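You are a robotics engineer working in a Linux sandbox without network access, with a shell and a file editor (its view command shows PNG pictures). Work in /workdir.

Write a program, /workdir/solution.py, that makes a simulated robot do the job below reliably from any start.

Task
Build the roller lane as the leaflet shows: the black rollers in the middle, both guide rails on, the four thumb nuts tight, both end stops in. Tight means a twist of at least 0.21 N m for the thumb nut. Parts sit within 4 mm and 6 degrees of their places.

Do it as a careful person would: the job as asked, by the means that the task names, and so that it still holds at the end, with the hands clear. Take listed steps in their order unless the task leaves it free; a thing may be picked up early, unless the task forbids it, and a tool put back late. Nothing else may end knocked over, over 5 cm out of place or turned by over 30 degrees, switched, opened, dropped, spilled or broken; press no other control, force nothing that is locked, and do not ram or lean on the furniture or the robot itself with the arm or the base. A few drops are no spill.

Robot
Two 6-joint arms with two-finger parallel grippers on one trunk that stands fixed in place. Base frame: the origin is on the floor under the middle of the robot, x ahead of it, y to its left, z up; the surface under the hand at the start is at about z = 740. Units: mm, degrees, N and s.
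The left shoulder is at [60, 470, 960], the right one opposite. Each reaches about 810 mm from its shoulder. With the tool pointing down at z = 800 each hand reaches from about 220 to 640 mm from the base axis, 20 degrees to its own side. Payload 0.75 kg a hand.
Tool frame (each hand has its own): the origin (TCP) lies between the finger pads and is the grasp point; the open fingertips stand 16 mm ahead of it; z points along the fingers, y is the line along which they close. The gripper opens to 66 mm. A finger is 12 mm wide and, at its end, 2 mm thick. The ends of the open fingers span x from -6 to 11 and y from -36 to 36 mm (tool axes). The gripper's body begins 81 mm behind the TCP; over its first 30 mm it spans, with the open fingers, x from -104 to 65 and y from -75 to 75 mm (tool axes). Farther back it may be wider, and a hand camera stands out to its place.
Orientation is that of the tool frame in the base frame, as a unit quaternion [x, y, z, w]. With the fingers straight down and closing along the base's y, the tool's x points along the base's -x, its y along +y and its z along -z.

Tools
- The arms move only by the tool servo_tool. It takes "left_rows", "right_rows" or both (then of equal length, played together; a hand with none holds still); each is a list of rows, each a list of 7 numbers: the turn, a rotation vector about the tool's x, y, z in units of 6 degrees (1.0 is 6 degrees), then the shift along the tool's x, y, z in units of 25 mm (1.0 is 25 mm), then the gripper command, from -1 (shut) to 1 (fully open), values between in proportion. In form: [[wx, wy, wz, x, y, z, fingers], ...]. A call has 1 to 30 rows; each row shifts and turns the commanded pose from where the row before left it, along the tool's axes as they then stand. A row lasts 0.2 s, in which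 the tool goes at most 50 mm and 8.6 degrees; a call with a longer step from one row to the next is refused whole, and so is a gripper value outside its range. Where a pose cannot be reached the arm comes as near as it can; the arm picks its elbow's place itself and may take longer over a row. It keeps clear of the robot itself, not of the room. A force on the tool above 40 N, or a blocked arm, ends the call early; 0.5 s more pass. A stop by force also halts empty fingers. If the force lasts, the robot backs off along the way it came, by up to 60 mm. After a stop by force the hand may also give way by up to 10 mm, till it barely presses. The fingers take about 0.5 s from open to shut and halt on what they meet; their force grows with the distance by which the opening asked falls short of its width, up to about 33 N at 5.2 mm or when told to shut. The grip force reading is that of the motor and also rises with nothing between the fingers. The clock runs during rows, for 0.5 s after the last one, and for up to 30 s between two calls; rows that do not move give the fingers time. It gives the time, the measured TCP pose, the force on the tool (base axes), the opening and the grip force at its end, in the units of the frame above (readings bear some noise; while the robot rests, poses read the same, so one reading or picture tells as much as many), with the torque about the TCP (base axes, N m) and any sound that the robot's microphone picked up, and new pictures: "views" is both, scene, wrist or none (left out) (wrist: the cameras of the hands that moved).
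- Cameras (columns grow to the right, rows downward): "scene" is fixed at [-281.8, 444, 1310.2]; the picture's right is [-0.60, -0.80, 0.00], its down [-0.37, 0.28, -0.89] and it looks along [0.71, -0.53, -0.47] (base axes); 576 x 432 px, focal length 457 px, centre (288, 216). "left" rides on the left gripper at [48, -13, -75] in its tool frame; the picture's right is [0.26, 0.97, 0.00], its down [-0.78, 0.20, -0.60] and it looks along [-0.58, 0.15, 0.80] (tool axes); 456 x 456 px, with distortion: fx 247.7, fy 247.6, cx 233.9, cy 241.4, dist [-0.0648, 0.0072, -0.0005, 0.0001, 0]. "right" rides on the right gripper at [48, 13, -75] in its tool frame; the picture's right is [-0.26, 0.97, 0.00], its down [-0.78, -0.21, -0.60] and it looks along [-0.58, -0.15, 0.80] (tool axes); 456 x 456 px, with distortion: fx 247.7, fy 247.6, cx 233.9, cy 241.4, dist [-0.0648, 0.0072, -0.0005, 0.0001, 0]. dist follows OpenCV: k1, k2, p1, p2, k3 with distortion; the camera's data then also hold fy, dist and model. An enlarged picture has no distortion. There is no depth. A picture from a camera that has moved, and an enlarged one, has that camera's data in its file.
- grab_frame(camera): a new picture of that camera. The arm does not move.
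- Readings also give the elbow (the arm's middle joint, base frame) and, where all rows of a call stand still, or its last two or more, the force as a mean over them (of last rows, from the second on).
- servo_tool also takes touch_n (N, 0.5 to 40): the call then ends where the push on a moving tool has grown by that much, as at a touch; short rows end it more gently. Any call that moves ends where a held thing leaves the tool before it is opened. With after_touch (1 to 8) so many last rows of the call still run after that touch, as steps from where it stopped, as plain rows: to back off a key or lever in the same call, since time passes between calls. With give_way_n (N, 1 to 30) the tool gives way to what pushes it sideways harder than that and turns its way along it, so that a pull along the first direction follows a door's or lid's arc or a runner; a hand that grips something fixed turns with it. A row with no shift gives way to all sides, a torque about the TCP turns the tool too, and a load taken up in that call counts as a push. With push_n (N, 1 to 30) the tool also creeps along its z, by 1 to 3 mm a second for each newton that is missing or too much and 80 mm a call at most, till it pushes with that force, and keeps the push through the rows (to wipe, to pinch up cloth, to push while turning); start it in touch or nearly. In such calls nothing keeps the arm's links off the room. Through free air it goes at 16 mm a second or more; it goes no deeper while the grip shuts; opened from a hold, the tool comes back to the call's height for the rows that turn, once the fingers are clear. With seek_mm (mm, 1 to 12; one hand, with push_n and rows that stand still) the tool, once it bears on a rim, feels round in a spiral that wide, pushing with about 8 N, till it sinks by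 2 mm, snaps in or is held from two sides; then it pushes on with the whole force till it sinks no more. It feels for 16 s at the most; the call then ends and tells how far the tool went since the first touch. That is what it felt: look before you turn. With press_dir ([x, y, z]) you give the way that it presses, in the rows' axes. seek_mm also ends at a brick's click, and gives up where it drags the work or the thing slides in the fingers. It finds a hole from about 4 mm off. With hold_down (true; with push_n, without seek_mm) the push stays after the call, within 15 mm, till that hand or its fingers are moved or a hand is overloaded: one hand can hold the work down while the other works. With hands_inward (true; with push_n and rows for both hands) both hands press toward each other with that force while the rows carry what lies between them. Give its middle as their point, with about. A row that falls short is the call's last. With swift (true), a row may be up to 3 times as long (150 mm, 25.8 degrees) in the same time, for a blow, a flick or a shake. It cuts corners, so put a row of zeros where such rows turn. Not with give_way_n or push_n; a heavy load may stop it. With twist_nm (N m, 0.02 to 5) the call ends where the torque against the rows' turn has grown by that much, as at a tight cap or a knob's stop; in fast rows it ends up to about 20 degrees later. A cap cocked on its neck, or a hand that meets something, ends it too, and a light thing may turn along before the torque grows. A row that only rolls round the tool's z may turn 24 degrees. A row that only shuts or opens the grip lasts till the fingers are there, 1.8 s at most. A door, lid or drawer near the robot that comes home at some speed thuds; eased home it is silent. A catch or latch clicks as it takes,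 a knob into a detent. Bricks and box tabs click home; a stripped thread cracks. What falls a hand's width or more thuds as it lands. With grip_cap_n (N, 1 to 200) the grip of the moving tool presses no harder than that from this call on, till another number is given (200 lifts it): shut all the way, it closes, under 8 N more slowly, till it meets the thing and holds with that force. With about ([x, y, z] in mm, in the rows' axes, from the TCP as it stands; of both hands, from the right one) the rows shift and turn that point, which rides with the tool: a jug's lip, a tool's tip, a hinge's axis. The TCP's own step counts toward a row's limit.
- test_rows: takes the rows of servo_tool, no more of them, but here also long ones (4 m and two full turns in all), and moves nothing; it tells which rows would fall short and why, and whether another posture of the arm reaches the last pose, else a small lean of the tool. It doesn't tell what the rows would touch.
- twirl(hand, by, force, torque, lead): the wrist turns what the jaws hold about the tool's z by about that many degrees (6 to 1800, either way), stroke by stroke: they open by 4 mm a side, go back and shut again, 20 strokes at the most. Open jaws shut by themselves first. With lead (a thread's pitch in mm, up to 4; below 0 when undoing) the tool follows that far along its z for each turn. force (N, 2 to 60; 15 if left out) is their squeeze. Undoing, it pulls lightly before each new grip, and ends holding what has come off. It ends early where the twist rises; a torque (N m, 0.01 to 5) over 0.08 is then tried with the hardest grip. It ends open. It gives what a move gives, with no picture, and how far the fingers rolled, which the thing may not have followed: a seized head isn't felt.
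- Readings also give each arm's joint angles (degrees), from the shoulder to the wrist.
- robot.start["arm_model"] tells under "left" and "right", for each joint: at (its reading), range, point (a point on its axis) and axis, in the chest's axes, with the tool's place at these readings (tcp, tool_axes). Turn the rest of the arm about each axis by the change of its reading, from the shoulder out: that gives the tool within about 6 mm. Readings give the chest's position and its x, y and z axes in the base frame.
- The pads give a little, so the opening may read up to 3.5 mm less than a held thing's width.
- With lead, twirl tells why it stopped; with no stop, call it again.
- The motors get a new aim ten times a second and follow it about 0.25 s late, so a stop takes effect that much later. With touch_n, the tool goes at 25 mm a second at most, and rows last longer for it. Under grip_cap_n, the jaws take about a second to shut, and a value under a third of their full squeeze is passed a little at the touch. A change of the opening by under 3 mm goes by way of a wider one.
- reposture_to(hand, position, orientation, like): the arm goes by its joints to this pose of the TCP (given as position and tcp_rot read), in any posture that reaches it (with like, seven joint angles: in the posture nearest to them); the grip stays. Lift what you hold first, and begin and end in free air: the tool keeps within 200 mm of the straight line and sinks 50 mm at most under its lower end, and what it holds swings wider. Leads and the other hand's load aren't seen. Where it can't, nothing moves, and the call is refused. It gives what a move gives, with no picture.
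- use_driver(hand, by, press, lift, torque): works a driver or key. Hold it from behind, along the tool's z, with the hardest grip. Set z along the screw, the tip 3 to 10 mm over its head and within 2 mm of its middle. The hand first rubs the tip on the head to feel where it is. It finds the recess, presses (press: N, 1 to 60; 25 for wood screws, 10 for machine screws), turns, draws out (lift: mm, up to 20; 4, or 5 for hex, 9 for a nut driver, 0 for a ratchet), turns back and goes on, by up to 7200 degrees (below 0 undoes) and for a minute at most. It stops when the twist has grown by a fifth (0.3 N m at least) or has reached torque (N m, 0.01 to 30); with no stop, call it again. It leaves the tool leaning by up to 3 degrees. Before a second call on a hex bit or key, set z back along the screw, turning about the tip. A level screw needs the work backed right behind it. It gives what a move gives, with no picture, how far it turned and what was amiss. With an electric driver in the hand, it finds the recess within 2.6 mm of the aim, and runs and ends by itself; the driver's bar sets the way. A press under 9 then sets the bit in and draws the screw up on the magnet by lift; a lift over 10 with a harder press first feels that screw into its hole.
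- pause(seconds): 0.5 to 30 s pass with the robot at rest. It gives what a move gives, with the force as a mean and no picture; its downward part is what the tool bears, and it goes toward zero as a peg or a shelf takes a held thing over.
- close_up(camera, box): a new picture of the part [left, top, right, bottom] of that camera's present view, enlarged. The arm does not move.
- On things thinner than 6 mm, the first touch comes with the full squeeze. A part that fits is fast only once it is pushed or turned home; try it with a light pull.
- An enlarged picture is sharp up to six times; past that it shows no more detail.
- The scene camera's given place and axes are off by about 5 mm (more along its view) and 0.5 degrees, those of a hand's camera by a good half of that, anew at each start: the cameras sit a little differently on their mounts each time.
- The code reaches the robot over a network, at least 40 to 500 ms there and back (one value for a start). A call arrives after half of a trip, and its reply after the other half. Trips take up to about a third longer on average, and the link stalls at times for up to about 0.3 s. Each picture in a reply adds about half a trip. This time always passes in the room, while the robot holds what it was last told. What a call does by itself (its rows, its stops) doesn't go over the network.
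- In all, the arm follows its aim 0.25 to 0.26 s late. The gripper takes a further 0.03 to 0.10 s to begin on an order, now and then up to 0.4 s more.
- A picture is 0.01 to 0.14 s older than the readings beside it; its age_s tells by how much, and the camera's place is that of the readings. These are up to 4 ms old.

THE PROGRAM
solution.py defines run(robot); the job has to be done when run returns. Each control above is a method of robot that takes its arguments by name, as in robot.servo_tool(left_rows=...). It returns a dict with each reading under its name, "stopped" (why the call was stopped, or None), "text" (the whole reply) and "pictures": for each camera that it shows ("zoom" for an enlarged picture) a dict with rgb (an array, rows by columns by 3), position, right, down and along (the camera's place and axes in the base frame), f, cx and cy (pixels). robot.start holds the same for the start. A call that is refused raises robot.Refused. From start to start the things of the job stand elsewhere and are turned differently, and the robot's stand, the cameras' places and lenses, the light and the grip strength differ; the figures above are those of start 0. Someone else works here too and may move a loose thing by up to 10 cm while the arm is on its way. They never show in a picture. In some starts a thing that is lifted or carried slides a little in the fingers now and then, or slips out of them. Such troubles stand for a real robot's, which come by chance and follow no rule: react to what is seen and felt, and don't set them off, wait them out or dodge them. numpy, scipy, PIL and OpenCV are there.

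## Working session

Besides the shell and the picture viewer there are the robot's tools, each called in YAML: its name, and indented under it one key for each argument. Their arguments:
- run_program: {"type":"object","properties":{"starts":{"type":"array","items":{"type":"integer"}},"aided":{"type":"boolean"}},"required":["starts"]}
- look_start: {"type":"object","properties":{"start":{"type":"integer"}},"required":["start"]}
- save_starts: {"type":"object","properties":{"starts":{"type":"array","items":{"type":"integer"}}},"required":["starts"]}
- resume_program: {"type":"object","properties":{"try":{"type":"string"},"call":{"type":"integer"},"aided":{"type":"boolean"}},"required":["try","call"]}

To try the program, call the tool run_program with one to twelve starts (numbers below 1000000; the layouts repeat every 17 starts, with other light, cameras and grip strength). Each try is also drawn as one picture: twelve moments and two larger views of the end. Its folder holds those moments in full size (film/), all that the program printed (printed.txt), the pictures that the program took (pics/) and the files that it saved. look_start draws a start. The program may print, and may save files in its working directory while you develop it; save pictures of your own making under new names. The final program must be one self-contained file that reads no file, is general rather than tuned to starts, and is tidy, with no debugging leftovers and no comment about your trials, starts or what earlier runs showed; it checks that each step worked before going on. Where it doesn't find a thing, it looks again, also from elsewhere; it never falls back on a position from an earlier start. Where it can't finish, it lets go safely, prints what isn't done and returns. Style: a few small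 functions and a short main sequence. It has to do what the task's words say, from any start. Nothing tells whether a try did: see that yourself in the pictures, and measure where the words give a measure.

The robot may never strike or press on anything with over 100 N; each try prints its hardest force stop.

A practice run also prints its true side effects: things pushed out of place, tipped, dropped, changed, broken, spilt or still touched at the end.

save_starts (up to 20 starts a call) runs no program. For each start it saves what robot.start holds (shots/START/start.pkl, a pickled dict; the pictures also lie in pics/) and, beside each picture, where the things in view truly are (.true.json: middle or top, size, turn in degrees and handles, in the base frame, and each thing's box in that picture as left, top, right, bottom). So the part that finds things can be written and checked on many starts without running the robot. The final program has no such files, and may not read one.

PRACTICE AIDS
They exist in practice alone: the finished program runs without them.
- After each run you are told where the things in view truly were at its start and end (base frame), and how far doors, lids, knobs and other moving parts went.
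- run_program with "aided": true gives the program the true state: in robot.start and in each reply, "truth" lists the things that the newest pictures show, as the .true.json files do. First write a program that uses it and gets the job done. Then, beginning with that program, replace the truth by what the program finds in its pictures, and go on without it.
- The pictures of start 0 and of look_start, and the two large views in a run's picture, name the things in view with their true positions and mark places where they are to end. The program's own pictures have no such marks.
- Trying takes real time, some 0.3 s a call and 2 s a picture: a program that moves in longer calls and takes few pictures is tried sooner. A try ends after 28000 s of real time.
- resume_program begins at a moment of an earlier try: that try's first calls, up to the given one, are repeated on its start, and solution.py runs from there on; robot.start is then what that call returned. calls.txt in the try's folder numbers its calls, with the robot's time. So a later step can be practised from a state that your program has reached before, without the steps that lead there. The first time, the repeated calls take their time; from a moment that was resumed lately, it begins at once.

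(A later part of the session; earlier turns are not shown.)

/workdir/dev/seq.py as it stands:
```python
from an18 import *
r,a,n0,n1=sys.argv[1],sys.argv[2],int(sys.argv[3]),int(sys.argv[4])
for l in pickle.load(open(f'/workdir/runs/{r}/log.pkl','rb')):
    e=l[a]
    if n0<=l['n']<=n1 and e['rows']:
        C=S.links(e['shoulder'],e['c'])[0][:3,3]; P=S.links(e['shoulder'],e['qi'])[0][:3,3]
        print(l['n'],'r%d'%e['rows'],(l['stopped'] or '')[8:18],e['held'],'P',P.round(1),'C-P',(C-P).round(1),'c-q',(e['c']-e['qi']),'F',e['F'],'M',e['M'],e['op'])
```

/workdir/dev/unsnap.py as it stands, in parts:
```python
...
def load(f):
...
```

```bash
cd /workdir/dev && sed -n '255,279p' ../runs/018_start12/trace.txt | cut -c1-210; python3 seq.py 018_start12 right 322 334; python3 seq.py 018_start12 left 362 372
```

```text
travel left 26 0.00 [ 0.14  0.02  0.39 -0.13  0.2   0.29]
locate nut [ 1.4   0.68  0.37 -0.59 -1.91  0.14] [[0.98 42] [0.00 0] [0.00 0]]
in hand [err [ 0.28 -0.06 -0.54] true [-151. -234.   93.] -140.00 56]
   STOP 327 servo_tool stopped in row 5 (right hand): the arm was blocked (hand on something outside); the commanded pose is now the measured one
   down 70.4 h 159.9 lag 0.5 stalls 0 [ 113.28 -100.25]
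   down 151.9 h 247.3 lag 2.0 stalls 1 [15.4 52.1]
   down 237.8 h 11.6 lag 3.5 stalls 0 [-20.37 -14.4 ]
   down 235.3 h 11.1 lag 3.5 stalls 0 [-14.81 -11.97]
   STOP 332 servo_tool stopped in row 2 (right hand): the force on the tool passed its limit at 46 N (the readings are from after the stop); the commanded pose is now the measured one
TROUBLE the nut does not go in call 332
MOVE right nut [ 543.08 -152.39  855.2 ] -> far right thumb nut [  90. -150.   64.] cost 0.00 grip -0.20 13.23 tilt 0.00 call 333
travel left 26 0.00 [ 1.1  -1.94  0.31 -1.73 -0.65  1.45]
travel right 5 0.00 [-0.27 -0.43  0.91 -0.1  -1.18 -0.14]
travel left 23 0.00 [ 0.31 -1.58  1.06 -0.47 -0.14  0.21]
locate nut [ 2.13  0.24  0.54  0.18 -2.46 -0.03] [[0.64 55] [0.35 26] [0.19 59]]
  hunted [ 2.16  0.32  0.29  1.94 -0.51  4.59] [[0.61 49] [0.40 25] [0.15 55]]
  hunted [  9.34   0.06   1.14 -10.05 -37.39  14.52] [[0.83 77] [0.22 37] [0.14 63]]
TROUBLE the nut is not seen in the fingers call 339
MOVE right nut [ 535.23 -164.06  835.91] -> far right thumb nut [  90. -150.   64.] cost 0.00 grip 0.21 13.28 tilt 0.00 call 339
travel left 23 0.00 [ 1.32 -1.92  0.35 -1.92 -0.51  1.8 ]
travel right 3 0.00 [-0.17  0.06  0.22 -0.09 -0.78 -0.15]
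travel left 23 0.00 [ 0.31 -1.47  0.65  0.05  0.15 -0.42]
locate nut [ 1.86  0.06  0.65 -0.06 -2.65 -0.06] [[0.67 57] [0.38 26] [0.22 59]]
  hunted [  5.28   0.67  -0.78   5.83 -15.56   1.65] [[0.58 60] [0.59 32] [0.38 61]]
  hunted [ 4.77 -2.84 -2.89 -0.56 -6.38 14.93] [[0.10 60] [0.36 33] [0.14 63]]
322 r7  nut P [ 526.4 -295.3 1032. ] C-P [ 68.3 284.7  88. ] c-q [ 41.54  31.34 -69.72 -98.76  -8.44  62.17] F [ 1.6 -1.4 -2.9] M [0.06 0.07 0.25] 26.4
323 r7  nut P [ 464.4 -211.  1267.3] C-P [ -34.7  397.5 -108.7] c-q [  41.31   59.87  -72.92 -159.92   -9.77  102.02] F [ 1.2 -0.8 -2.9] M [ 0.01 -0.07  0.25] 26.4
324 r6  nut P [ 266.8  -60.9 1250.1] C-P [  57.3  291.9 -311.9] c-q [  11.91   69.92  -61.63 -229.51  -18.54  181.96] F [-1.4 -1.   1. ] M [ 0.16 -0.13  0.11] 26.4
325 r4  nut P [ 203.9  -60.  1103. ] C-P [ 148.1  180.4 -277.5] c-q [ -0.25  51.68 -58.35 -43.67 -40.5    1.45] F [-0.1  2.   3.1] M [-0.12  0.   -0.08] 26.4
326 r6  nut P [ 218.5 -179.1  892.8] C-P [231.9  79.9 -97.3] c-q [ -6.65  -1.35 -48.95 -22.77 -58.86  24.81] F [-1.7 -0.3  5.6] M [-0.22 -0.02  0.03] 26.4
327 r8 in row 5 ( nut P [ 274.5 -264.5  865.6] C-P [315.8 -57.1 157.1] c-q [-15.07 -20.78 -51.8   12.77 -32.79  53.17] F [ 0.4 -1.2 -0.9] M [ 0.22  0.03 -0.03] 26.4
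328 r10  nut P [429.6 -75.3 977.4] C-P [46.5 95.4 82.7] c-q [  7.55  19.85 -58.5  -47.69  21.75  63.16] F [-15.7 -32.2 -12.2] M [0.27 0.24 0.21] 26.3
329 r5  nut P [ 511.9 -223.9 1065.3] C-P [ 67.9  96.3 103.9] c-q [ 11.76  35.27 -83.62 -53.79  51.33  52.29] F [ 7.8  1.4 -0.9] M [0.06 0.15 0.2 ] 26.4
330 r22  nut P [ 550.6 -147.7  836.7] C-P [30.9 22.5 73.9] c-q [  3.1   22.73 -60.76  -4.27  54.99  -9.41] F [0.2 0.7 2.6] M [-0.09  0.17 -0.06] 26.4
331 r2  nut P [ 546.1 -148.3  837.1] C-P [17.1 18.7 69.7] c-q [  3.49  22.76 -59.97  -5.14  57.46  -7.17] F [17.9  7.8  1.4] M [ 0.13 -0.52  0.16] 26.4
332 r2 in row 2 ( nut P [ 541.3 -146.2  842.1] C-P [ 8.  11.4 63.1] c-q [  3.44  23.24 -59.34  -6.01  59.34  -6.49] F [-2.3 -0.5  0.6] M [-0.13  0.23 -0.02] 26.1
333 r8  nut P [ 541.3 -148.2  877.4] C-P [ 1.9  2.6 22. ] c-q [ 0.12 -1.82 -0.81  0.05  1.07  0.3 ] F [-0.2  0.3 -5.5] M [ 0.1  -0.19 -0.02] 26.1
365 r30  None P [ -23.  -110.   951.7] C-P [376.8 554.5  24.4] c-q [106.44 -56.07  64.96 -47.96  -9.12 115.53] F [ 1.2  1.5 -4.8] M [-0.17  0.   -0.2 ] 17.4
366 r30  None P [174.6 183.8 854.3] C-P [179.2 260.7 121.8] c-q [ 75.6  -12.91 -16.21 -30.58  28.9   98.66] F [ 0.6 -9.8  4. ] M [ 0.08 -0.09  0.09] 17.8
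367 r8  None P [174.8 184.7 854.1] C-P [179.  259.8 122. ] c-q [ 75.55 -12.87 -16.32 -30.59  28.87  98.62] F [  0.1 -10.5   3.7] M [ 0.07 -0.05  0.11] 17.8
369 r30  None P [139.2 -83.3 911. ] C-P [ 13.7 -10.1 -97. ] c-q [  0.02  -9.03  37.89   4.3  -32.42 -29.12] F [2.3 9.2 1.3] M [-0.15  0.06 -0.16] 17.6
370 r23  None P [138.6 -84.  910.1] C-P [ 14.3  -9.4 -96.1] c-q [  0.07 -11.34  42.32   3.65 -33.98 -30.85] F [2.1 7.7 0.8] M [-0.17  0.09 -0.17] 17.6
```

View /workdir/runs/018_start12/film.png

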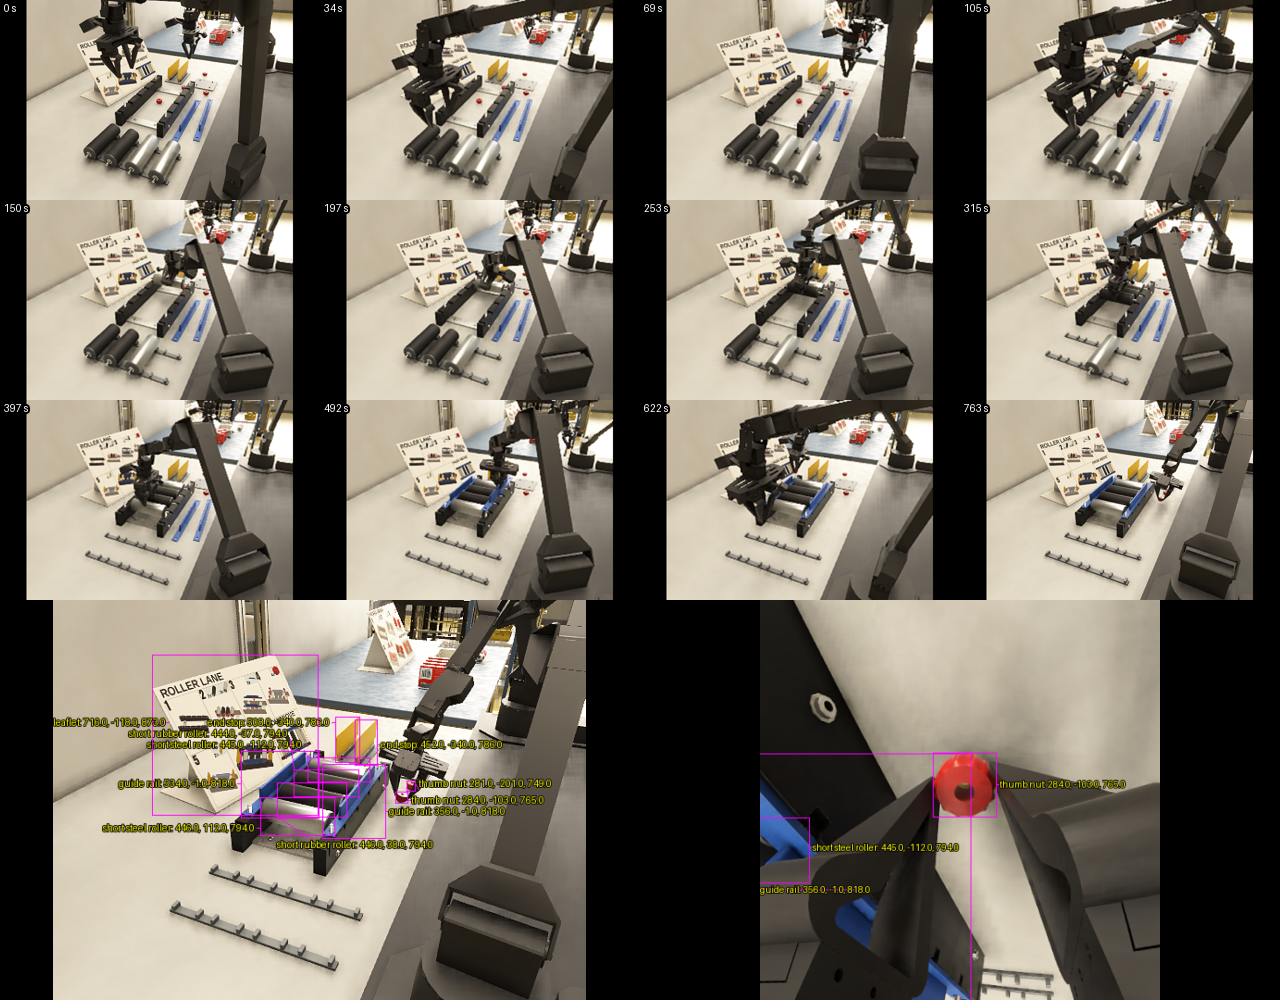

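```bash
cd /workdir/dev && sed -n '247,255p' ../runs/018_start12/trace.txt | cut -c1-210; python3 - <<'E'
from an18 import *
for l in pickle.load(open(f'/workdir/runs/018_start12/log.pkl','rb')):
  for a in('left','right'):
    e=l[a]
    if e['rows'] and (313<=l['n']<=322 or 357<=l['n']<=370): print(l['n'],a,'r%d'%e['rows'],l['t'],'target',e['target'].round(),'q',e['q'].round(),'P',e['pose'][:3,3].round())
E
```

```text
   down -5.0 h 1.3 lag 4.1 stalls 0 [-0.78  1.65 -0.22  1.65]
   down -7.5 h 1.3 lag 4.1 stalls 0 [-1.09  1.79 -0.03  1.77]
   down -8.8 h 1.3 lag 4.1 stalls 1 [-0.65  1.78 -0.43  1.77]
locate rail [-1.29  0.37  1.46  0.15  0.09 -0.01] [[0.68 105] [0.81 149] [0.71 112]]
PLACED near guide rail 1.35 0.69 0.17 [err [-0.67  2.27  1.46] true [-89.  -1.  78.] -90.00 0]
MOVE right nut [ 127.63 -201.95 1118.78] -> far right thumb nut [  90. -150.   64.] cost 0.00 grip -0.37 15.22 tilt 0.00 call 314
travel left 23 0.00 [ 0.18 -0.87 -0.01 -0.65 -0.55  0.63]
travel right 20 0.00 [-20.17 -23.09  61.09  66.86  -0.35 -59.3 ]
travel left 26 0.00 [ 0.14  0.02  0.39 -0.13  0.2   0.29]
315 left r23 536.4 target [ -7. -10. 117.   3.  73.   0.] q [ -7. -11. 117.   3.  72.   1.] P [351. 429. 984.]
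316 right r20 541.3 target [36. 42. 66. -9. 61. 45.] q [ 16.  19. 127.  58.  61. -14.] P [ 301. -257.  843.]
317 left r26 547.4 target [-57.  51.  44.  15.  52. -23.] q [-57.  51.  45.  15.  52. -22.] P [461. -84. 913.]
321 right r2 550.7 target [36. 43. 64. -7. 63. 43.] q [ 16.  20. 126.  58.  63. -15.] P [ 299. -257.  839.]
322 right r7 552.9 target [36. 43. 64. -7. 63. 43.] q [  3.   9. 108.  79.  51.   4.] P [ 521. -304. 1028.]
358 left r23 661.8 target [ -7. -10. 117.   3.  73.   0.] q [ -6. -12. 117.   2.  73.   2.] P [348. 430. 990.]
359 right r28 669.3 target [ 62.  29. 105. -10.  43. -14.] q [ 62.  29. 106. -12.  41. -13.] P [ 280. -113.  787.]
360 left r30 679.5 target [ -96.   58.   56.   53.   78. -114.] q [-70.  14.  85.  36.  86. -70.] P [ 307.  111. 1027.]
361 left r23 684.6 target [ -96.   58.   56.   53.   78. -114.] q [ -98.   54.   57.   55.   80. -113.] P [ 143. -100.  851.]
365 left r30 697.3 target [ -7. -10. 117.   3.  73.   0.] q [-113.   46.   52.   51.   82. -115.] P [ -22. -118.  944.]
366 left r30 701.5 target [ -7. -10. 117.   3.  73.   0.] q [-82.   3. 133.  34.  44. -98.] P [170. 178. 853.]
367 left r8 702.5 target [ -7. -10. 117.   3.  73.   0.] q [-82.   3. 134.  34.  44. -98.] P [170. 179. 853.]
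368 right r3 703.8 target [ 63.  29. 105. -10.  43. -14.] q [ 62.  30. 106. -13.  41. -12.] P [ 279. -114.  782.]
369 left r30 713.7 target [ -96.   58.   56.   53.   78. -114.] q [-96.  68.  18.  48. 110. -84.] P [139. -92. 904.]
370 left r23 714.6 target [ -96.   58.   56.   53.   78. -114.] q [-96.  69.  16.  48. 111. -84.] P [139. -93. 903.]
```

```bash
cd /workdir/dev && grep -v "down\|candidate\|know" ../runs/018_start12/trace.txt | sed -n '12,34p' | cut -c1-190; python3 - <<'E'
from an18 import *
import glob
for r in sorted(glob.glob('/workdir/runs/01[89]_*/log.pkl')):
  L=pickle.load(open(r,'rb'))
  for a in('left','right'):
    A=[l for l in L if l[a]['rows']]; bad=False; k=0
    for l,nx,pv in zip(A,A[1:],A[:1]+A):
        e=l[a]
        if l['stopped'] or np.allclose(nx[a]['c'],e['c']) : continue
        d=np.abs(e['c']-e['q']).max()>7
        if d and not bad and k<3: k+=1; print(r[14:27],l['n'],a,'r%d'%e['rows'],'from',pv[a]['q'].round(),'target',e['target'].round(),'q',e['q'].round(),'P',e['pose'][:3,3].round())
        bad=d
E
```

```text
travel left 6 0.00 [ 0.23 -1.03  0.23 -0.23 -0.59 -0.07]
dark [-0.33 -0.33  0.8   0.75]
travel left 9 0.00 [ 0.15 -0.34  0.65 -0.07 -0.21  0.01]
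travel right 9 0.00 [ 0.05 -1.51  0.13 -0.06 -0.12  0.02]
travel left 8 0.00 [-0.15 -0.03  0.57  0.37  0.05 -0.43]
travel right 7 0.00 [-0.09 -1.06  0.94 -0.09 -0.55 -0.23]
MOVE right nut [457.91 -40.52 740.67] -> table [   0. -205.    0.] cost 1.34 grip -0.17 15.00 tilt 0.00 call 21
travel left 21 0.00 [-0.1  -0.68  0.06 -0.3  -0.46 -0.01]
travel right 14 0.00 [ 0.03 -0.33  0.29  0.11 -0.05 -0.07]
sight nut [-0.85  0.1  -0.38  0.04  0.    0.17] [0.95 62] [err [-0.87  0.31  0.68] true [ 16. -27.   9.] -153.00 0]
sight nut [0.39 0.37 0.08 0.1  0.03 0.07] [0.88 73] [err [-0.7  -0.19  0.76] true [ 16. -27.   9.] -153.00 0]
gripped nut [-0.7   2.6  -2.98 -0.07 -0.14 -0.3 ] 26.80
travel right 18 0.00 [-0.05 -0.42 -0.18  0.5   0.2  -0.42]
travel left 20 0.00 [ 0.17 -0.05  0.49  0.59 -0.23 -0.38]
locate nut [ 0.06  1.06  1.06 -0.13 -0.62 -0.  ] [[0.82 50] [0.21 39] [0.22 55]]
  hunted [-1.19  0.15 -6.75  0.77 29.29  0.81] [[0.28 32] [0.24 33] [0.13 60]]
  hunted [-0.3   0.07 -6.94  2.   27.49  0.1 ] [[0.23 35] [0.21 33] [0.03 62]]
TROUBLE the nut is not seen in the fingers call 40
MOVE left steel [276.24 321.91 771.  ] -> steel roller 1 [   0.  -112.5   54.5] cost 0.75 grip 5.00 -15.00 tilt 32.00 call 40
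travel right 23 0.00 [-0.37 -0.88  0.12  0.67 -0.24 -0.59]
travel left 15 0.00 [-0.06 -0.9  -0.04 -0.08 -0.14 -0.16]
sight steel [-0.    0.78  0.14  0.01  0.07  0.25] [0.54 24] [err [-0.78 -0.    0.14] true [-167.  335.   31.] -180.00 90]
sight steel [ 0.   -0.1   0.12  0.02  0.06 -0.03] [0.45 31] [err [-0.67 -0.    0.27] true [-167.  335.   31.] -180.00 90]
018_start12/l 367 left r8 from [-82.   3. 133.  34.  44. -98.] target [ -7. -10. 117.   3.  73.   0.] q [-82.   3. 134.  34.  44. -98.] P [170. 179. 853.]
018_start12/l 382 left r2 from [-97.  59.  14.  48. 110. -84.] target [-96. 159.  11.  50. 114. -79.] q [-97.  59.  14.  48. 110. -84.] P [ 135. -100. 1007.]
018_start12/l 280 right r24 from [  3. -42. 149.  -2.  87.   0.] target [ 85.  48.  60. -44.  90. 118.] q [ 78. -30. 107.  -3.  79. 114.] P [ 129. -213. 1141.]
```

```bash
cd /workdir/dev && python3 - <<'E'
from an18 import *
for l in pickle.load(open(f'/workdir/runs/018_start12/log.pkl','rb')):
  for a in('right',):
    e=l[a]
    if e['rows'] and (120<=l['n']<=316): print(l['n'],a,'r%d'%e['rows'],l['t'],'target',e['target'].round(),'q',e['q'].round(),'P',e['pose'][:3,3].round(),'left',l['left']['pose'][:3,3].round())
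E
grep "travel right" ../runs/018_start12/trace.txt | tail -22 | head -16
```

```text
128 right r20 267.4 target [ 10.  -9. 116.   2.  74.   6.] q [  9. -10. 116.   3.  73.   5.] P [ 350. -429.  984.] left [445. -35. 833.]
139 right r22 295.6 target [ 29.  40.  78.  58.  58. -97.] q [ 29.  40.  78.  58.  58. -96.] P [468. -89. 875.] left [443.  26. 839.]
174 right r22 332.3 target [ 10.  -9. 116.   2.  74.   6.] q [  9. -10. 116.   3.  73.   5.] P [ 349. -429.  984.] left [446.  25. 831.]
189 right r21 362.9 target [ 36.  49.  62.  54.  57. -85.] q [ 36.  48.  62.  54.  57. -84.] P [469. -14. 875.] left [445. 101. 842.]
220 right r21 396.5 target [ 10.  -9. 116.   2.  74.   6.] q [  9. -10. 116.   3.  73.   5.] P [ 349. -430.  983.] left [447. 100. 837.]
235 right r22 428.9 target [ 60.  39.  66. -33.  61.  78.] q [ 60.  38.  67. -33.  62.  77.] P [429. -28. 918.] left [533.  48. 870.]
267 right r22 464.9 target [ 10.  -9. 116.   2.  74.   6.] q [  9. -10. 116.   2.  74.   5.] P [ 349. -431.  984.] left [535.  46. 865.]
279 right r30 491.8 target [ 85.  48.  60. -44.  90. 118.] q [  3. -42. 149.  -2.  87.   0.] P [ 141. -490.  943.] left [354. -10. 872.]
280 right r24 497.3 target [ 85.  48.  60. -44.  90. 118.] q [ 78. -30. 107.  -3.  79. 114.] P [ 129. -213. 1141.] left [354.  -9. 871.]
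316 right r20 541.3 target [36. 42. 66. -9. 61. 45.] q [ 16.  19. 127.  58.  61. -14.] P [ 301. -257.  843.] left [350. 430. 984.]
travel right 7 0.00 [-0.09 -1.06  0.94 -0.09 -0.55 -0.23]
travel right 14 0.00 [ 0.03 -0.33  0.29  0.11 -0.05 -0.07]
travel right 18 0.00 [-0.05 -0.42 -0.18  0.5   0.2  -0.42]
travel right 23 0.00 [-0.37 -0.88  0.12  0.67 -0.24 -0.59]
travel right 20 0.00 [-0.05 -0.33  0.4  -0.03  0.11  0.07]
travel right 20 0.00 [-0.38 -0.78  0.01  0.72 -0.08 -0.95]
travel right 20 0.00 [-0.04 -0.35  0.33  0.05  0.06  0.22]
travel right 20 0.00 [-0.52 -0.88  0.12  0.92 -0.23 -0.91]
travel right 22 0.00 [ 0.   -0.31  0.4  -0.18  0.07  0.42]
travel right 22 0.00 [-0.31 -0.87  0.1   0.73 -0.14 -0.63]
travel right 21 0.00 [ 0.03 -0.43  0.5  -0.51 -0.19  0.75]
travel right 21 0.00 [-0.61 -0.87  0.22  0.84 -0.36 -1.05]
travel right 22 0.00 [-0.1  -0.51  0.26  0.39  0.19 -0.78]
travel right 22 0.00 [-0.6  -0.88  0.14  0.66 -0.12 -0.86]
travel right 54 0.00 [ -7.91 -77.94  46.71  41.01 -11.05  -3.05]
travel right 20 0.00 [-20.17 -23.09  61.09  66.86  -0.35 -59.3 ]
```

```bash
cd /workdir; wc -l src/*.py dev/*.py; cat build.sh; cat src/a_geom.py src/b_kin.py src/b_model.py
```

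```text
   183 src/a_geom.py
    49 src/b_kin.py
   114 src/b_model.py
   322 src/c_vision.py
   194 src/d_arm.py
    79 src/e_cell.py
    94 src/f_move.py
   187 src/g_find.py
   162 src/h_hand.py
   162 src/i_carry.py
    90 src/j_nut.py
    76 src/k_main.py
    17 dev/an12.py
    21 dev/an18.py
    18 dev/an18b.py
     8 dev/an19.py
    14 dev/an19b.py
    22 dev/an19c.py
    24 dev/an9.py
    21 dev/an9b.py
    45 dev/base0.py
    47 dev/cal1.py
    68 dev/cal2.py
    15 dev/draw.py
     4 dev/ed.py
    58 dev/fake.py
   231 dev/head0.py
    20 dev/lay.py
    12 dev/plot.py
    49 dev/pmodel.py
     7 dev/seq.py
     7 dev/seq2.py
    19 dev/t_align.py
    12 dev/t_all.py
    11 dev/t_loc.py
    17 dev/t_stands.py
    20 dev/t_station.py
    89 dev/tools.py
    19 dev/unsnap.py
    32 dev/x_band.py
    32 dev/x_err.py
    44 dev/x_nut.py
    21 dev/x_rail.py
    14 dev/x_ramp.py
    24 dev/x_servo.py
  2774 total
#!/bin/bash
# usage: build.sh [extra files] -> solution.py with debug lines;  build.sh final -> tidy solution.py
cd /workdir
if [ "$1" = final ]; then cat src/*.py | grep -v '#dbg' > solution.py; else cat src/*.py "$@" > solution.py; fi
python3 -m py_compile solution.py
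import cv2
import numpy as np
from scipy.spatial.transform import Rotation

X, Y, Z = np.eye(3)


class Trouble(Exception):
    """A step did not work."""


# ---------------------------------------------------------------- poses

def unit(v):
    v = np.asarray(v, float)
    return v / np.maximum(np.linalg.norm(v, axis=-1, keepdims=True), 1e-12)


def turn(axis, degrees):
    return cv2.Rodrigues(unit(axis) * np.radians(degrees))[0]


def pose(position=(0, 0, 0), rotation=None):
    t = np.eye(4)
    t[:3, 3] = position
    if rotation is not None:
        t[:3, :3] = rotation
    return t


def inv(t):
    return pose(-t[:3, :3].T @ t[:3, 3], t[:3, :3].T)


def apply(t, points):
    return np.asarray(points, float) @ t[:3, :3].T + t[:3, 3]


def from_twist(v):
    """Pose from three shifts (mm) and a rotation vector (degrees)."""
    return pose(v[:3], cv2.Rodrigues(np.radians(np.asarray(v[3:], float)))[0])


def to_twist(t):
    return np.r_[t[:3, 3], np.degrees(Rotation.from_matrix(t[:3, :3]).as_rotvec())]


def shifted(t, by):
    return pose(t[:3, 3] + by, t[:3, :3])


def gap(a, b):
    """Distance (mm) and angle (degrees) between two poses."""
    v = to_twist(inv(a) @ b)
    return np.linalg.norm(v[:3]), np.linalg.norm(v[3:])


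def blend(a, b, share):
    return a @ from_twist(to_twist(inv(a) @ b) * share)


def spread(*sigmas):
    """Covariance from two (mm, degrees) or six standard deviations."""
    return np.diag(np.repeat(np.array(sigmas, float), 6 // len(sigmas)) ** 2)


# ---------------------------------------------------------------- shapes

class Solid:
    """A convex solid between two polygons, with optional holes through it."""

    def __init__(self, lower, upper, paint, holes=(), sharp=True):
        n = len(lower)
        self.corners = v = np.vstack([lower, upper]).astype(float)
        self.paint, self.holes, self.sharp = paint, holes, sharp
        i = np.arange(n)
        j = (i + 1) % n
        caps = [np.cross(v[k + i], v[k + j]).sum(0) for k in (0, n)]
        normals = unit(np.vstack([caps, np.cross(v[n + j] - v[i], v[n + i] - v[j])]))
        on_face = v[np.r_[0, n, i]]
        self.normals = normals * np.sign(((on_face - v.mean(0)) * normals).sum(1))[:, None]
        self.offsets = (self.normals * on_face).sum(1)
        self.edges = np.c_[np.r_[i, n + i, j], np.r_[j, n + j, n + j]]
        self.faces = np.c_[np.r_[0 * i, 0 * i + 1, 2 + i], np.r_[2 + i, 2 + i, 2 + j]]
        self.middle = v.mean(0)
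        self.radius = np.linalg.norm(v - self.middle, axis=1).max()

    def span(self, eye, rays):
        rate = rays @ self.normals.T
        t = (self.offsets - self.normals @ eye) / np.where(rate == 0, 1e-12, rate)
        return np.where(rate < 0, t, -np.inf).max(1), np.where(rate >= 0, t, np.inf).min(1)

    def hit(self, eye, rays):
        """Distance along each ray to the solid, infinite for a miss."""
        enter, leave = self.span(eye, rays)
        for hole in self.holes:
            start, end = hole.span(eye, rays)
            enter = np.where((start <= enter + 1e-6) & (enter <= end), end + 1e-6, enter)
        return np.where((enter < leave) & (enter > 0), enter, np.inf)

    def outline(self, eye):
        """End points of the edges that can bound the solid as seen from the eye."""
        front = self.normals @ eye > self.offsets
        edges = [self.corners[self.edges[front[self.faces[:, 0]] != front[self.faces[:, 1]]]]]
        edges += [h.corners[h.edges[h.faces[:, 0] < 2]] for h in self.holes]
        return np.concatenate(edges)


def prism(profile, axis, low, high, paint, **more):
    ends = [np.insert(np.array(profile, float), axis, at, axis=1) for at in (low, high)]
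    return Solid(*ends, paint, **more)


def rectangle(a, b):
    return [(a[0], b[0]), (a[1], b[0]), (a[1], b[1]), (a[0], b[1])]


def box(x, y, z, paint, **more):
    return prism(rectangle(x, y), 2, *z, paint, **more)


def circle(middle, radius, n):
    a = np.arange(n) * 2 * np.pi / n
    return np.add(middle, radius * (1 + (np.pi / n) ** 2 / 3) * np.c_[np.cos(a), np.sin(a)])


def cylinder(middle, radius, axis, low, high, paint, n=24, **more):
    return prism(circle(middle, radius, n), axis, low, high, paint, **more)


def taper(a, b, axis, paint, **more):
    """A solid between two cross sections, each given as (profile, place on the axis)."""
    return Solid(*[np.insert(np.array(p, float), axis, at, axis=1) for p, at in (a, b)], paint, **more)


class Body:
    """Something rigid: its solids, its pose on its parent and how well that is known."""

    def __init__(self, solids=(), local=None, parent=None, cov=None, kind=None):
        self.solids, self.parent, self.kind = list(solids), parent, kind
        self.local = np.eye(4) if local is None else local
        self.cov = cov

    @property
    def pose(self):
        return self.local if self.parent is None else self.parent.pose @ self.local

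    @property
    def position(self):
        return self.pose[:3, 3]

    def rides_on(self, other):
        return self is other or (self.parent is not None and self.parent.rides_on(other))

    def put(self, where, parent, cov):
        self.local = where if parent is None else inv(parent.pose) @ where
        self.parent, self.cov = parent, cov


def lattice(most):
    v = np.mgrid[-most:most + 1, -most:most + 1, -most:most + 1].reshape(3, -1).T
    return unit(v[(np.gcd.reduce(v, axis=1) == 1) & (v @ [100, 10, 1] > 0)])


class Hull:
    """The corners of many convex solids, to tell how far they are from others at the least."""

    FINE, COARSE = lattice(2), lattice(1)

    def __init__(self, placed):
        corners = [apply(t, s.corners) for solids, t in placed for s in solids]
        self.corners, self.starts = np.vstack(corners), np.cumsum([0] + [len(c) for c in corners[:-1]])

    def extent(self, directions):
        along = self.corners @ directions.T
        return np.minimum.reduceat(along, self.starts), np.maximum.reduceat(along, self.starts)

    def distances(self, other, rotation):
        """For each of its solids, which are turned by about this rotation, the distance to the other hull."""
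        across = np.cross((self.COARSE @ rotation.T)[:, None], np.eye(3)).reshape(-1, 3)
        directions = np.vstack([self.FINE, self.FINE @ rotation.T, unit(across[np.abs(across).max(1) > .1])])
        (low, high), (their_low, their_high) = self.extent(directions), other.extent(directions)
        return np.maximum(low[:, None] - their_high, their_low - high[:, None]).max(2).min(1)


# ---------------------------------------------------------------- arm geometry

UPPER_ARM, FOREARM, HAND = np.array([60.0, 0, 300.0]), 300.0, 199.8
JOINT_LOW = np.array([-175.0, -104, 2, -175, -105, -175])
JOINT_HIGH = np.array([175.0, 70, 178, 175, 126, 175])


def links(shoulder, q):
    """Tool pose, joint axes and points on them, for six joint angles."""
    base = turn(Z, q[0])
    elbow = shoulder + base @ turn(Y, q[1]) @ UPPER_ARM
    fore = base @ turn(Y, q[1] + q[2])
    wrist = elbow + FOREARM * fore[:, 2]
    rolled = fore @ turn(Z, q[3])
    tool = rolled @ turn(Y, q[4]) @ turn(Z, q[5])
    axes = np.array([Z, base[:, 1], base[:, 1], fore[:, 2], rolled[:, 1], tool[:, 2]])
    return pose(wrist + HAND * tool[:, 2], tool), axes, np.array([shoulder, shoulder, elbow, wrist, wrist, wrist])


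def joints(shoulder, tool):
    """Joint angles for a tool pose; a wrist out of reach gives a shoulder angle over its limit."""
    w = tool[:3, 3] - HAND * tool[:3, 2] - shoulder
    upper, far = np.linalg.norm(UPPER_ARM), np.linalg.norm(w)
    bent = np.arctan2(UPPER_ARM[0], UPPER_ARM[2])
    elbow = np.arccos(np.clip((far ** 2 - upper ** 2 - FOREARM ** 2) / (2 * upper * FOREARM), -1, 1))
    lift = np.arctan2(np.hypot(w[0], w[1]), w[2]) - np.arctan2(FOREARM * np.sin(elbow), upper + FOREARM * np.cos(elbow))
    q = np.degrees([np.arctan2(w[1], w[0]), lift - bent, elbow + bent])
    r = (turn(Z, q[0]) @ turn(Y, q[1] + q[2])).T @ tool[:3, :3]
    wrist = np.degrees([np.arctan2(r[1, 2], r[0, 2]), np.arccos(np.clip(r[2, 2], -1, 1)), np.arctan2(r[2, 1], -r[2, 0])])
    q[1] += 90 * (far > upper + FOREARM)
    return np.r_[q, wrist]


def jacobian(shoulder, q):
    """Twist of the tool, in its own axes, for one degree of each joint."""
    tool, axes, points = links(shoulder, q)
    back = tool[:3, :3].T
    return np.vstack([back @ np.radians(np.cross(axes, tool[:3, 3] - points)).T, back @ axes.T])


def sweep(shoulder, a, b):
    """Joint angles along a straight line in the joints, with a soft start and end."""
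    probe = [links(shoulder, a + (b - a) * s)[0] for s in np.linspace(0, 1, 9)]
    far, turned = np.max([gap(p, q) for p, q in zip(probe, probe[1:])], axis=0) * 8
    n = int(max(far / 28, turned / 6)) + 3
    shares = np.cumsum(np.minimum(np.minimum(np.arange(n) + 1, n - np.arange(n)), 3))
    return [a + (b - a) * s for s in shares / shares[-1]]


# ---------------------------------------------------------------- the parts (mm)
# Lane axes: origin on the table under the middle of the frame, x across the lane, y along it.

TABLE_Z = 740.0
BAR_X, BAR_TOP, STUD_Y, STUD_TOP = 90.0, 60.0, 150.0, 80.0
NOTCHES, AXLE_Z = (-112.5, -37.5, 37.5, 112.5), 54.5
SLOT_Y, STOP_Z = 190.0, 12.5
RACK_X, RACK_Y, RACK_Z = (-167.0, -89.0, -11.0, 67.0), 335.0, 31.0
HOLDER_X, HOLDER_Y, HOLDER_Z = (7.0, 63.0), -340.0, 5.0
TRAY, TRAY_HALF, TRAY_Z = (-130.0, -310.0), 60.0, 5.0
ROLLER_RADIUS, RAIL_FOOT, FIN_TOP, FIN_END, STOP_TOP = 24.9, 4.0, 35.6, 107.2, 82.5
NUT_RADIUS, NUT_TOP, PITCH = 13.5, 18.8, 1.25
FINGERTIP = 16.5


def frame_solids():
    cuts = [(-SLOT_Y, 2.9)] + [(y, 4.8) for y in NOTCHES] + [(SLOT_Y, 2.9)]
    teeth = np.reshape([-204.8] + [y + s * half for y, half in cuts for s in (-1, 1)] + [204.8], (-1, 2))
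    solids = []
    for side in (-1, 1):
        x, top = (side * BAR_X - 12.85, side * BAR_X + 12.85), BAR_TOP - .1
        solids += [box(x, (-204.8, 204.8), (.4, 38), "black"), box(x, (-187.1, 187.1), (38, 50.5), "black"),
                   box((-77, 77), (side * 149.5 - 19.5, side * 149.5 + 19.5), (0, 6), "steel")]
        for k, (a, b) in enumerate(teeth):
            foot, ca, cb = 38 if k in (0, 6) else 50.5, .3 if k == 0 else 2, .3 if k == 6 else 2
            profile = [(a, foot), (b, foot), (b, top - cb), (b - cb, top), (a + ca, top), (a, top - ca)]
            solids.append(prism(profile, 0, *x, "black"))
        solids += [cylinder((side * BAR_X, y), 3.7, 2, top, STUD_TOP, "steel", 12) for y in (-STUD_Y, STUD_Y)]
    return solids


def stand_solids():
    """The nut tray, the holder of the end stops and the roller rack."""
    both = np.array([-1, 1])
    solids = [box(TRAY[0] + TRAY_HALF * both, TRAY[1] + TRAY_HALF * both, (.3, TRAY_Z), "grey"),
              box(np.mean(HOLDER_X) + 49.5 * both, HOLDER_Y + 84.8 * both, (.3, 4.4), "grey")]
    solids += [box(x + s * 5.5 + 2.5 * both, HOLDER_Y + 60 * both, (4, 20), "cap", sharp=False)
               for x in HOLDER_X for s in both]
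    solids += [cylinder(np.add(TRAY, (x, y)), 2.5, 2, TRAY_Z, 15, "grey", 6, sharp=False) for x in 36 * both for y in 36 * both]
    return solids + [box((RACK_X[0] - 32, RACK_X[-1] + 32), RACK_Y + s * 50 + 8 * both, (0, 10), "cap", sharp=False)
                     for s in both]


def bound_solids():
    """The table, and the room behind the frame where the leaflet stands."""
    return [box((-600, 600), (-900, 900), (-50, 0), "table"),
            prism([(125, 0), (500, 0), (500, 270), (255, 270)], 1, -330, 330, "table")]


def roller_solids(paint):
    solids = [cylinder((0, 0), ROLLER_RADIUS, 0, -70.3, 70.3, paint, 32), cylinder((0, 0), 4, 0, -91, 91, "mirror", 12)]
    for s in (-1, 1):
        solids += [taper((circle((0, 0), ROLLER_RADIUS, 32), s * 70.3), (circle((0, 0), 23, 32), s * 72.6), 0, paint),
                   cylinder((0, 0), 23, 0, s * 72.6, s * 73, "cap", 32),
                   cylinder((0, 0), 9, 0, s * 73, s * 74, "steel", 12, sharp=False)]
    return solids


def rail_solids():
    holes = [cylinder((y, 0), 4.7, 2, 0, RAIL_FOOT, "blue", 16) for y in (-STUD_Y, STUD_Y)]
    return [box((-165, 165), (-12, 12), (0, RAIL_FOOT), "blue", holes=holes),
            box((-FIN_END, FIN_END), (-2.5, 2.5), (RAIL_FOOT, FIN_TOP), "blue")]


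def stop_solids():
    plate = [(-88.5, 25.5), (88.5, 25.5), (88.5, STOP_TOP - 4), (84.5, STOP_TOP), (-84.5, STOP_TOP), (-88.5, STOP_TOP - 4)]
    return [prism(plate, 1, -2, 2, "yellow"), box((-75, 75), (-2, 2), (0, 25.5), "yellow")]


def nut_solids():
    rim, top = (circle((0, 0), NUT_RADIUS, 24), NUT_TOP - 2), (circle((0, 0), NUT_RADIUS - 2, 24), NUT_TOP)
    return [cylinder((0, 0), NUT_RADIUS, 2, 5.3, rim[1], "red"), taper(rim, top, 2, "red"),
            cylinder((0, 0), 9.3, 2, 0, 5.3, "brass", 12, sharp=False)]


def finger_solids(side):
    section = lambda x, y, z: (rectangle(x, side * np.array(y)), z)
    tip, middle = section((-1.95, 8.15), (0, 1.6), FINGERTIP), section((-16.15, 16.85), (3.8, 19.4), -25.6)
    return [taper(tip, middle, 2, "hand"), taper(middle, section((-30, 23), (4.5, 26), -46), 2, "hand", sharp=False),
            box((-35, 29), (side * 4, side * 27), (-62, -44), "hand", sharp=False),
            box((-28, 21), (side * 4, side * 27), (-81, -62), "hand", sharp=False)]


def palm_solids():
    """The slide, the motor and the two camera mounts of a gripper."""
    return [box((-37, 26), (-75, 75), (-104, -81), "hand", sharp=False),
            box((-45, 26), (-30, 30), (-215, -104), "hand", sharp=False),
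            prism([(-45, -135), (-82, -140), (-118, -120), (-110, -95), (-45, -115)], 1, -28, 28, "hand", sharp=False),
            box((26, 66), (-24, 24), (-100, -77), "hand", sharp=False)]


def limb_solids(shoulder, q):
    """The upper arm and the forearm."""
    _, axes, points = links(shoulder, q)
    solids = []
    for a, b in (points[1:3], points[2:4]):
        section = np.array(rectangle((-28, 28), (-33, 33))) @ [unit(np.cross(b - a, axes[1])), axes[1]]
        solids.append(Solid(a + section, b + section, "hand", sharp=False))
    return solids


FINGERS, PALM = [finger_solids(s) for s in (-1, 1)], palm_solids()
SHAPES = {"steel": roller_solids("mirror"), "black": roller_solids("black"), "rail": rail_solids(),
          "stop": stop_solids(), "nut": nut_solids()}
COUNTS = {"rail": 2, "nut": 4, "stop": 2, "black": 2, "steel": 2}
ALONG = turn(Z, 90)
RACK = [pose([x, RACK_Y, RACK_Z], ALONG) for x in RACK_X]
HOLDER = [pose([x, HOLDER_Y, HOLDER_Z], ALONG) for x in HOLDER_X]
# The ways in which each part can lie on a flat surface, the usual one first.
RESTS = {"rail": [pose(), pose(12.6 * Z, turn(X, 106.7))], "stop": [pose(2 * Z, turn(X, 90))],
         "nut": [pose(), pose(NUT_RADIUS * Z, turn(X, 90)), pose(NUT_TOP * Z, turn(X, 180))],
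         "black": [pose(ROLLER_RADIUS * Z)], "steel": [pose(ROLLER_RADIUS * Z)]}
```

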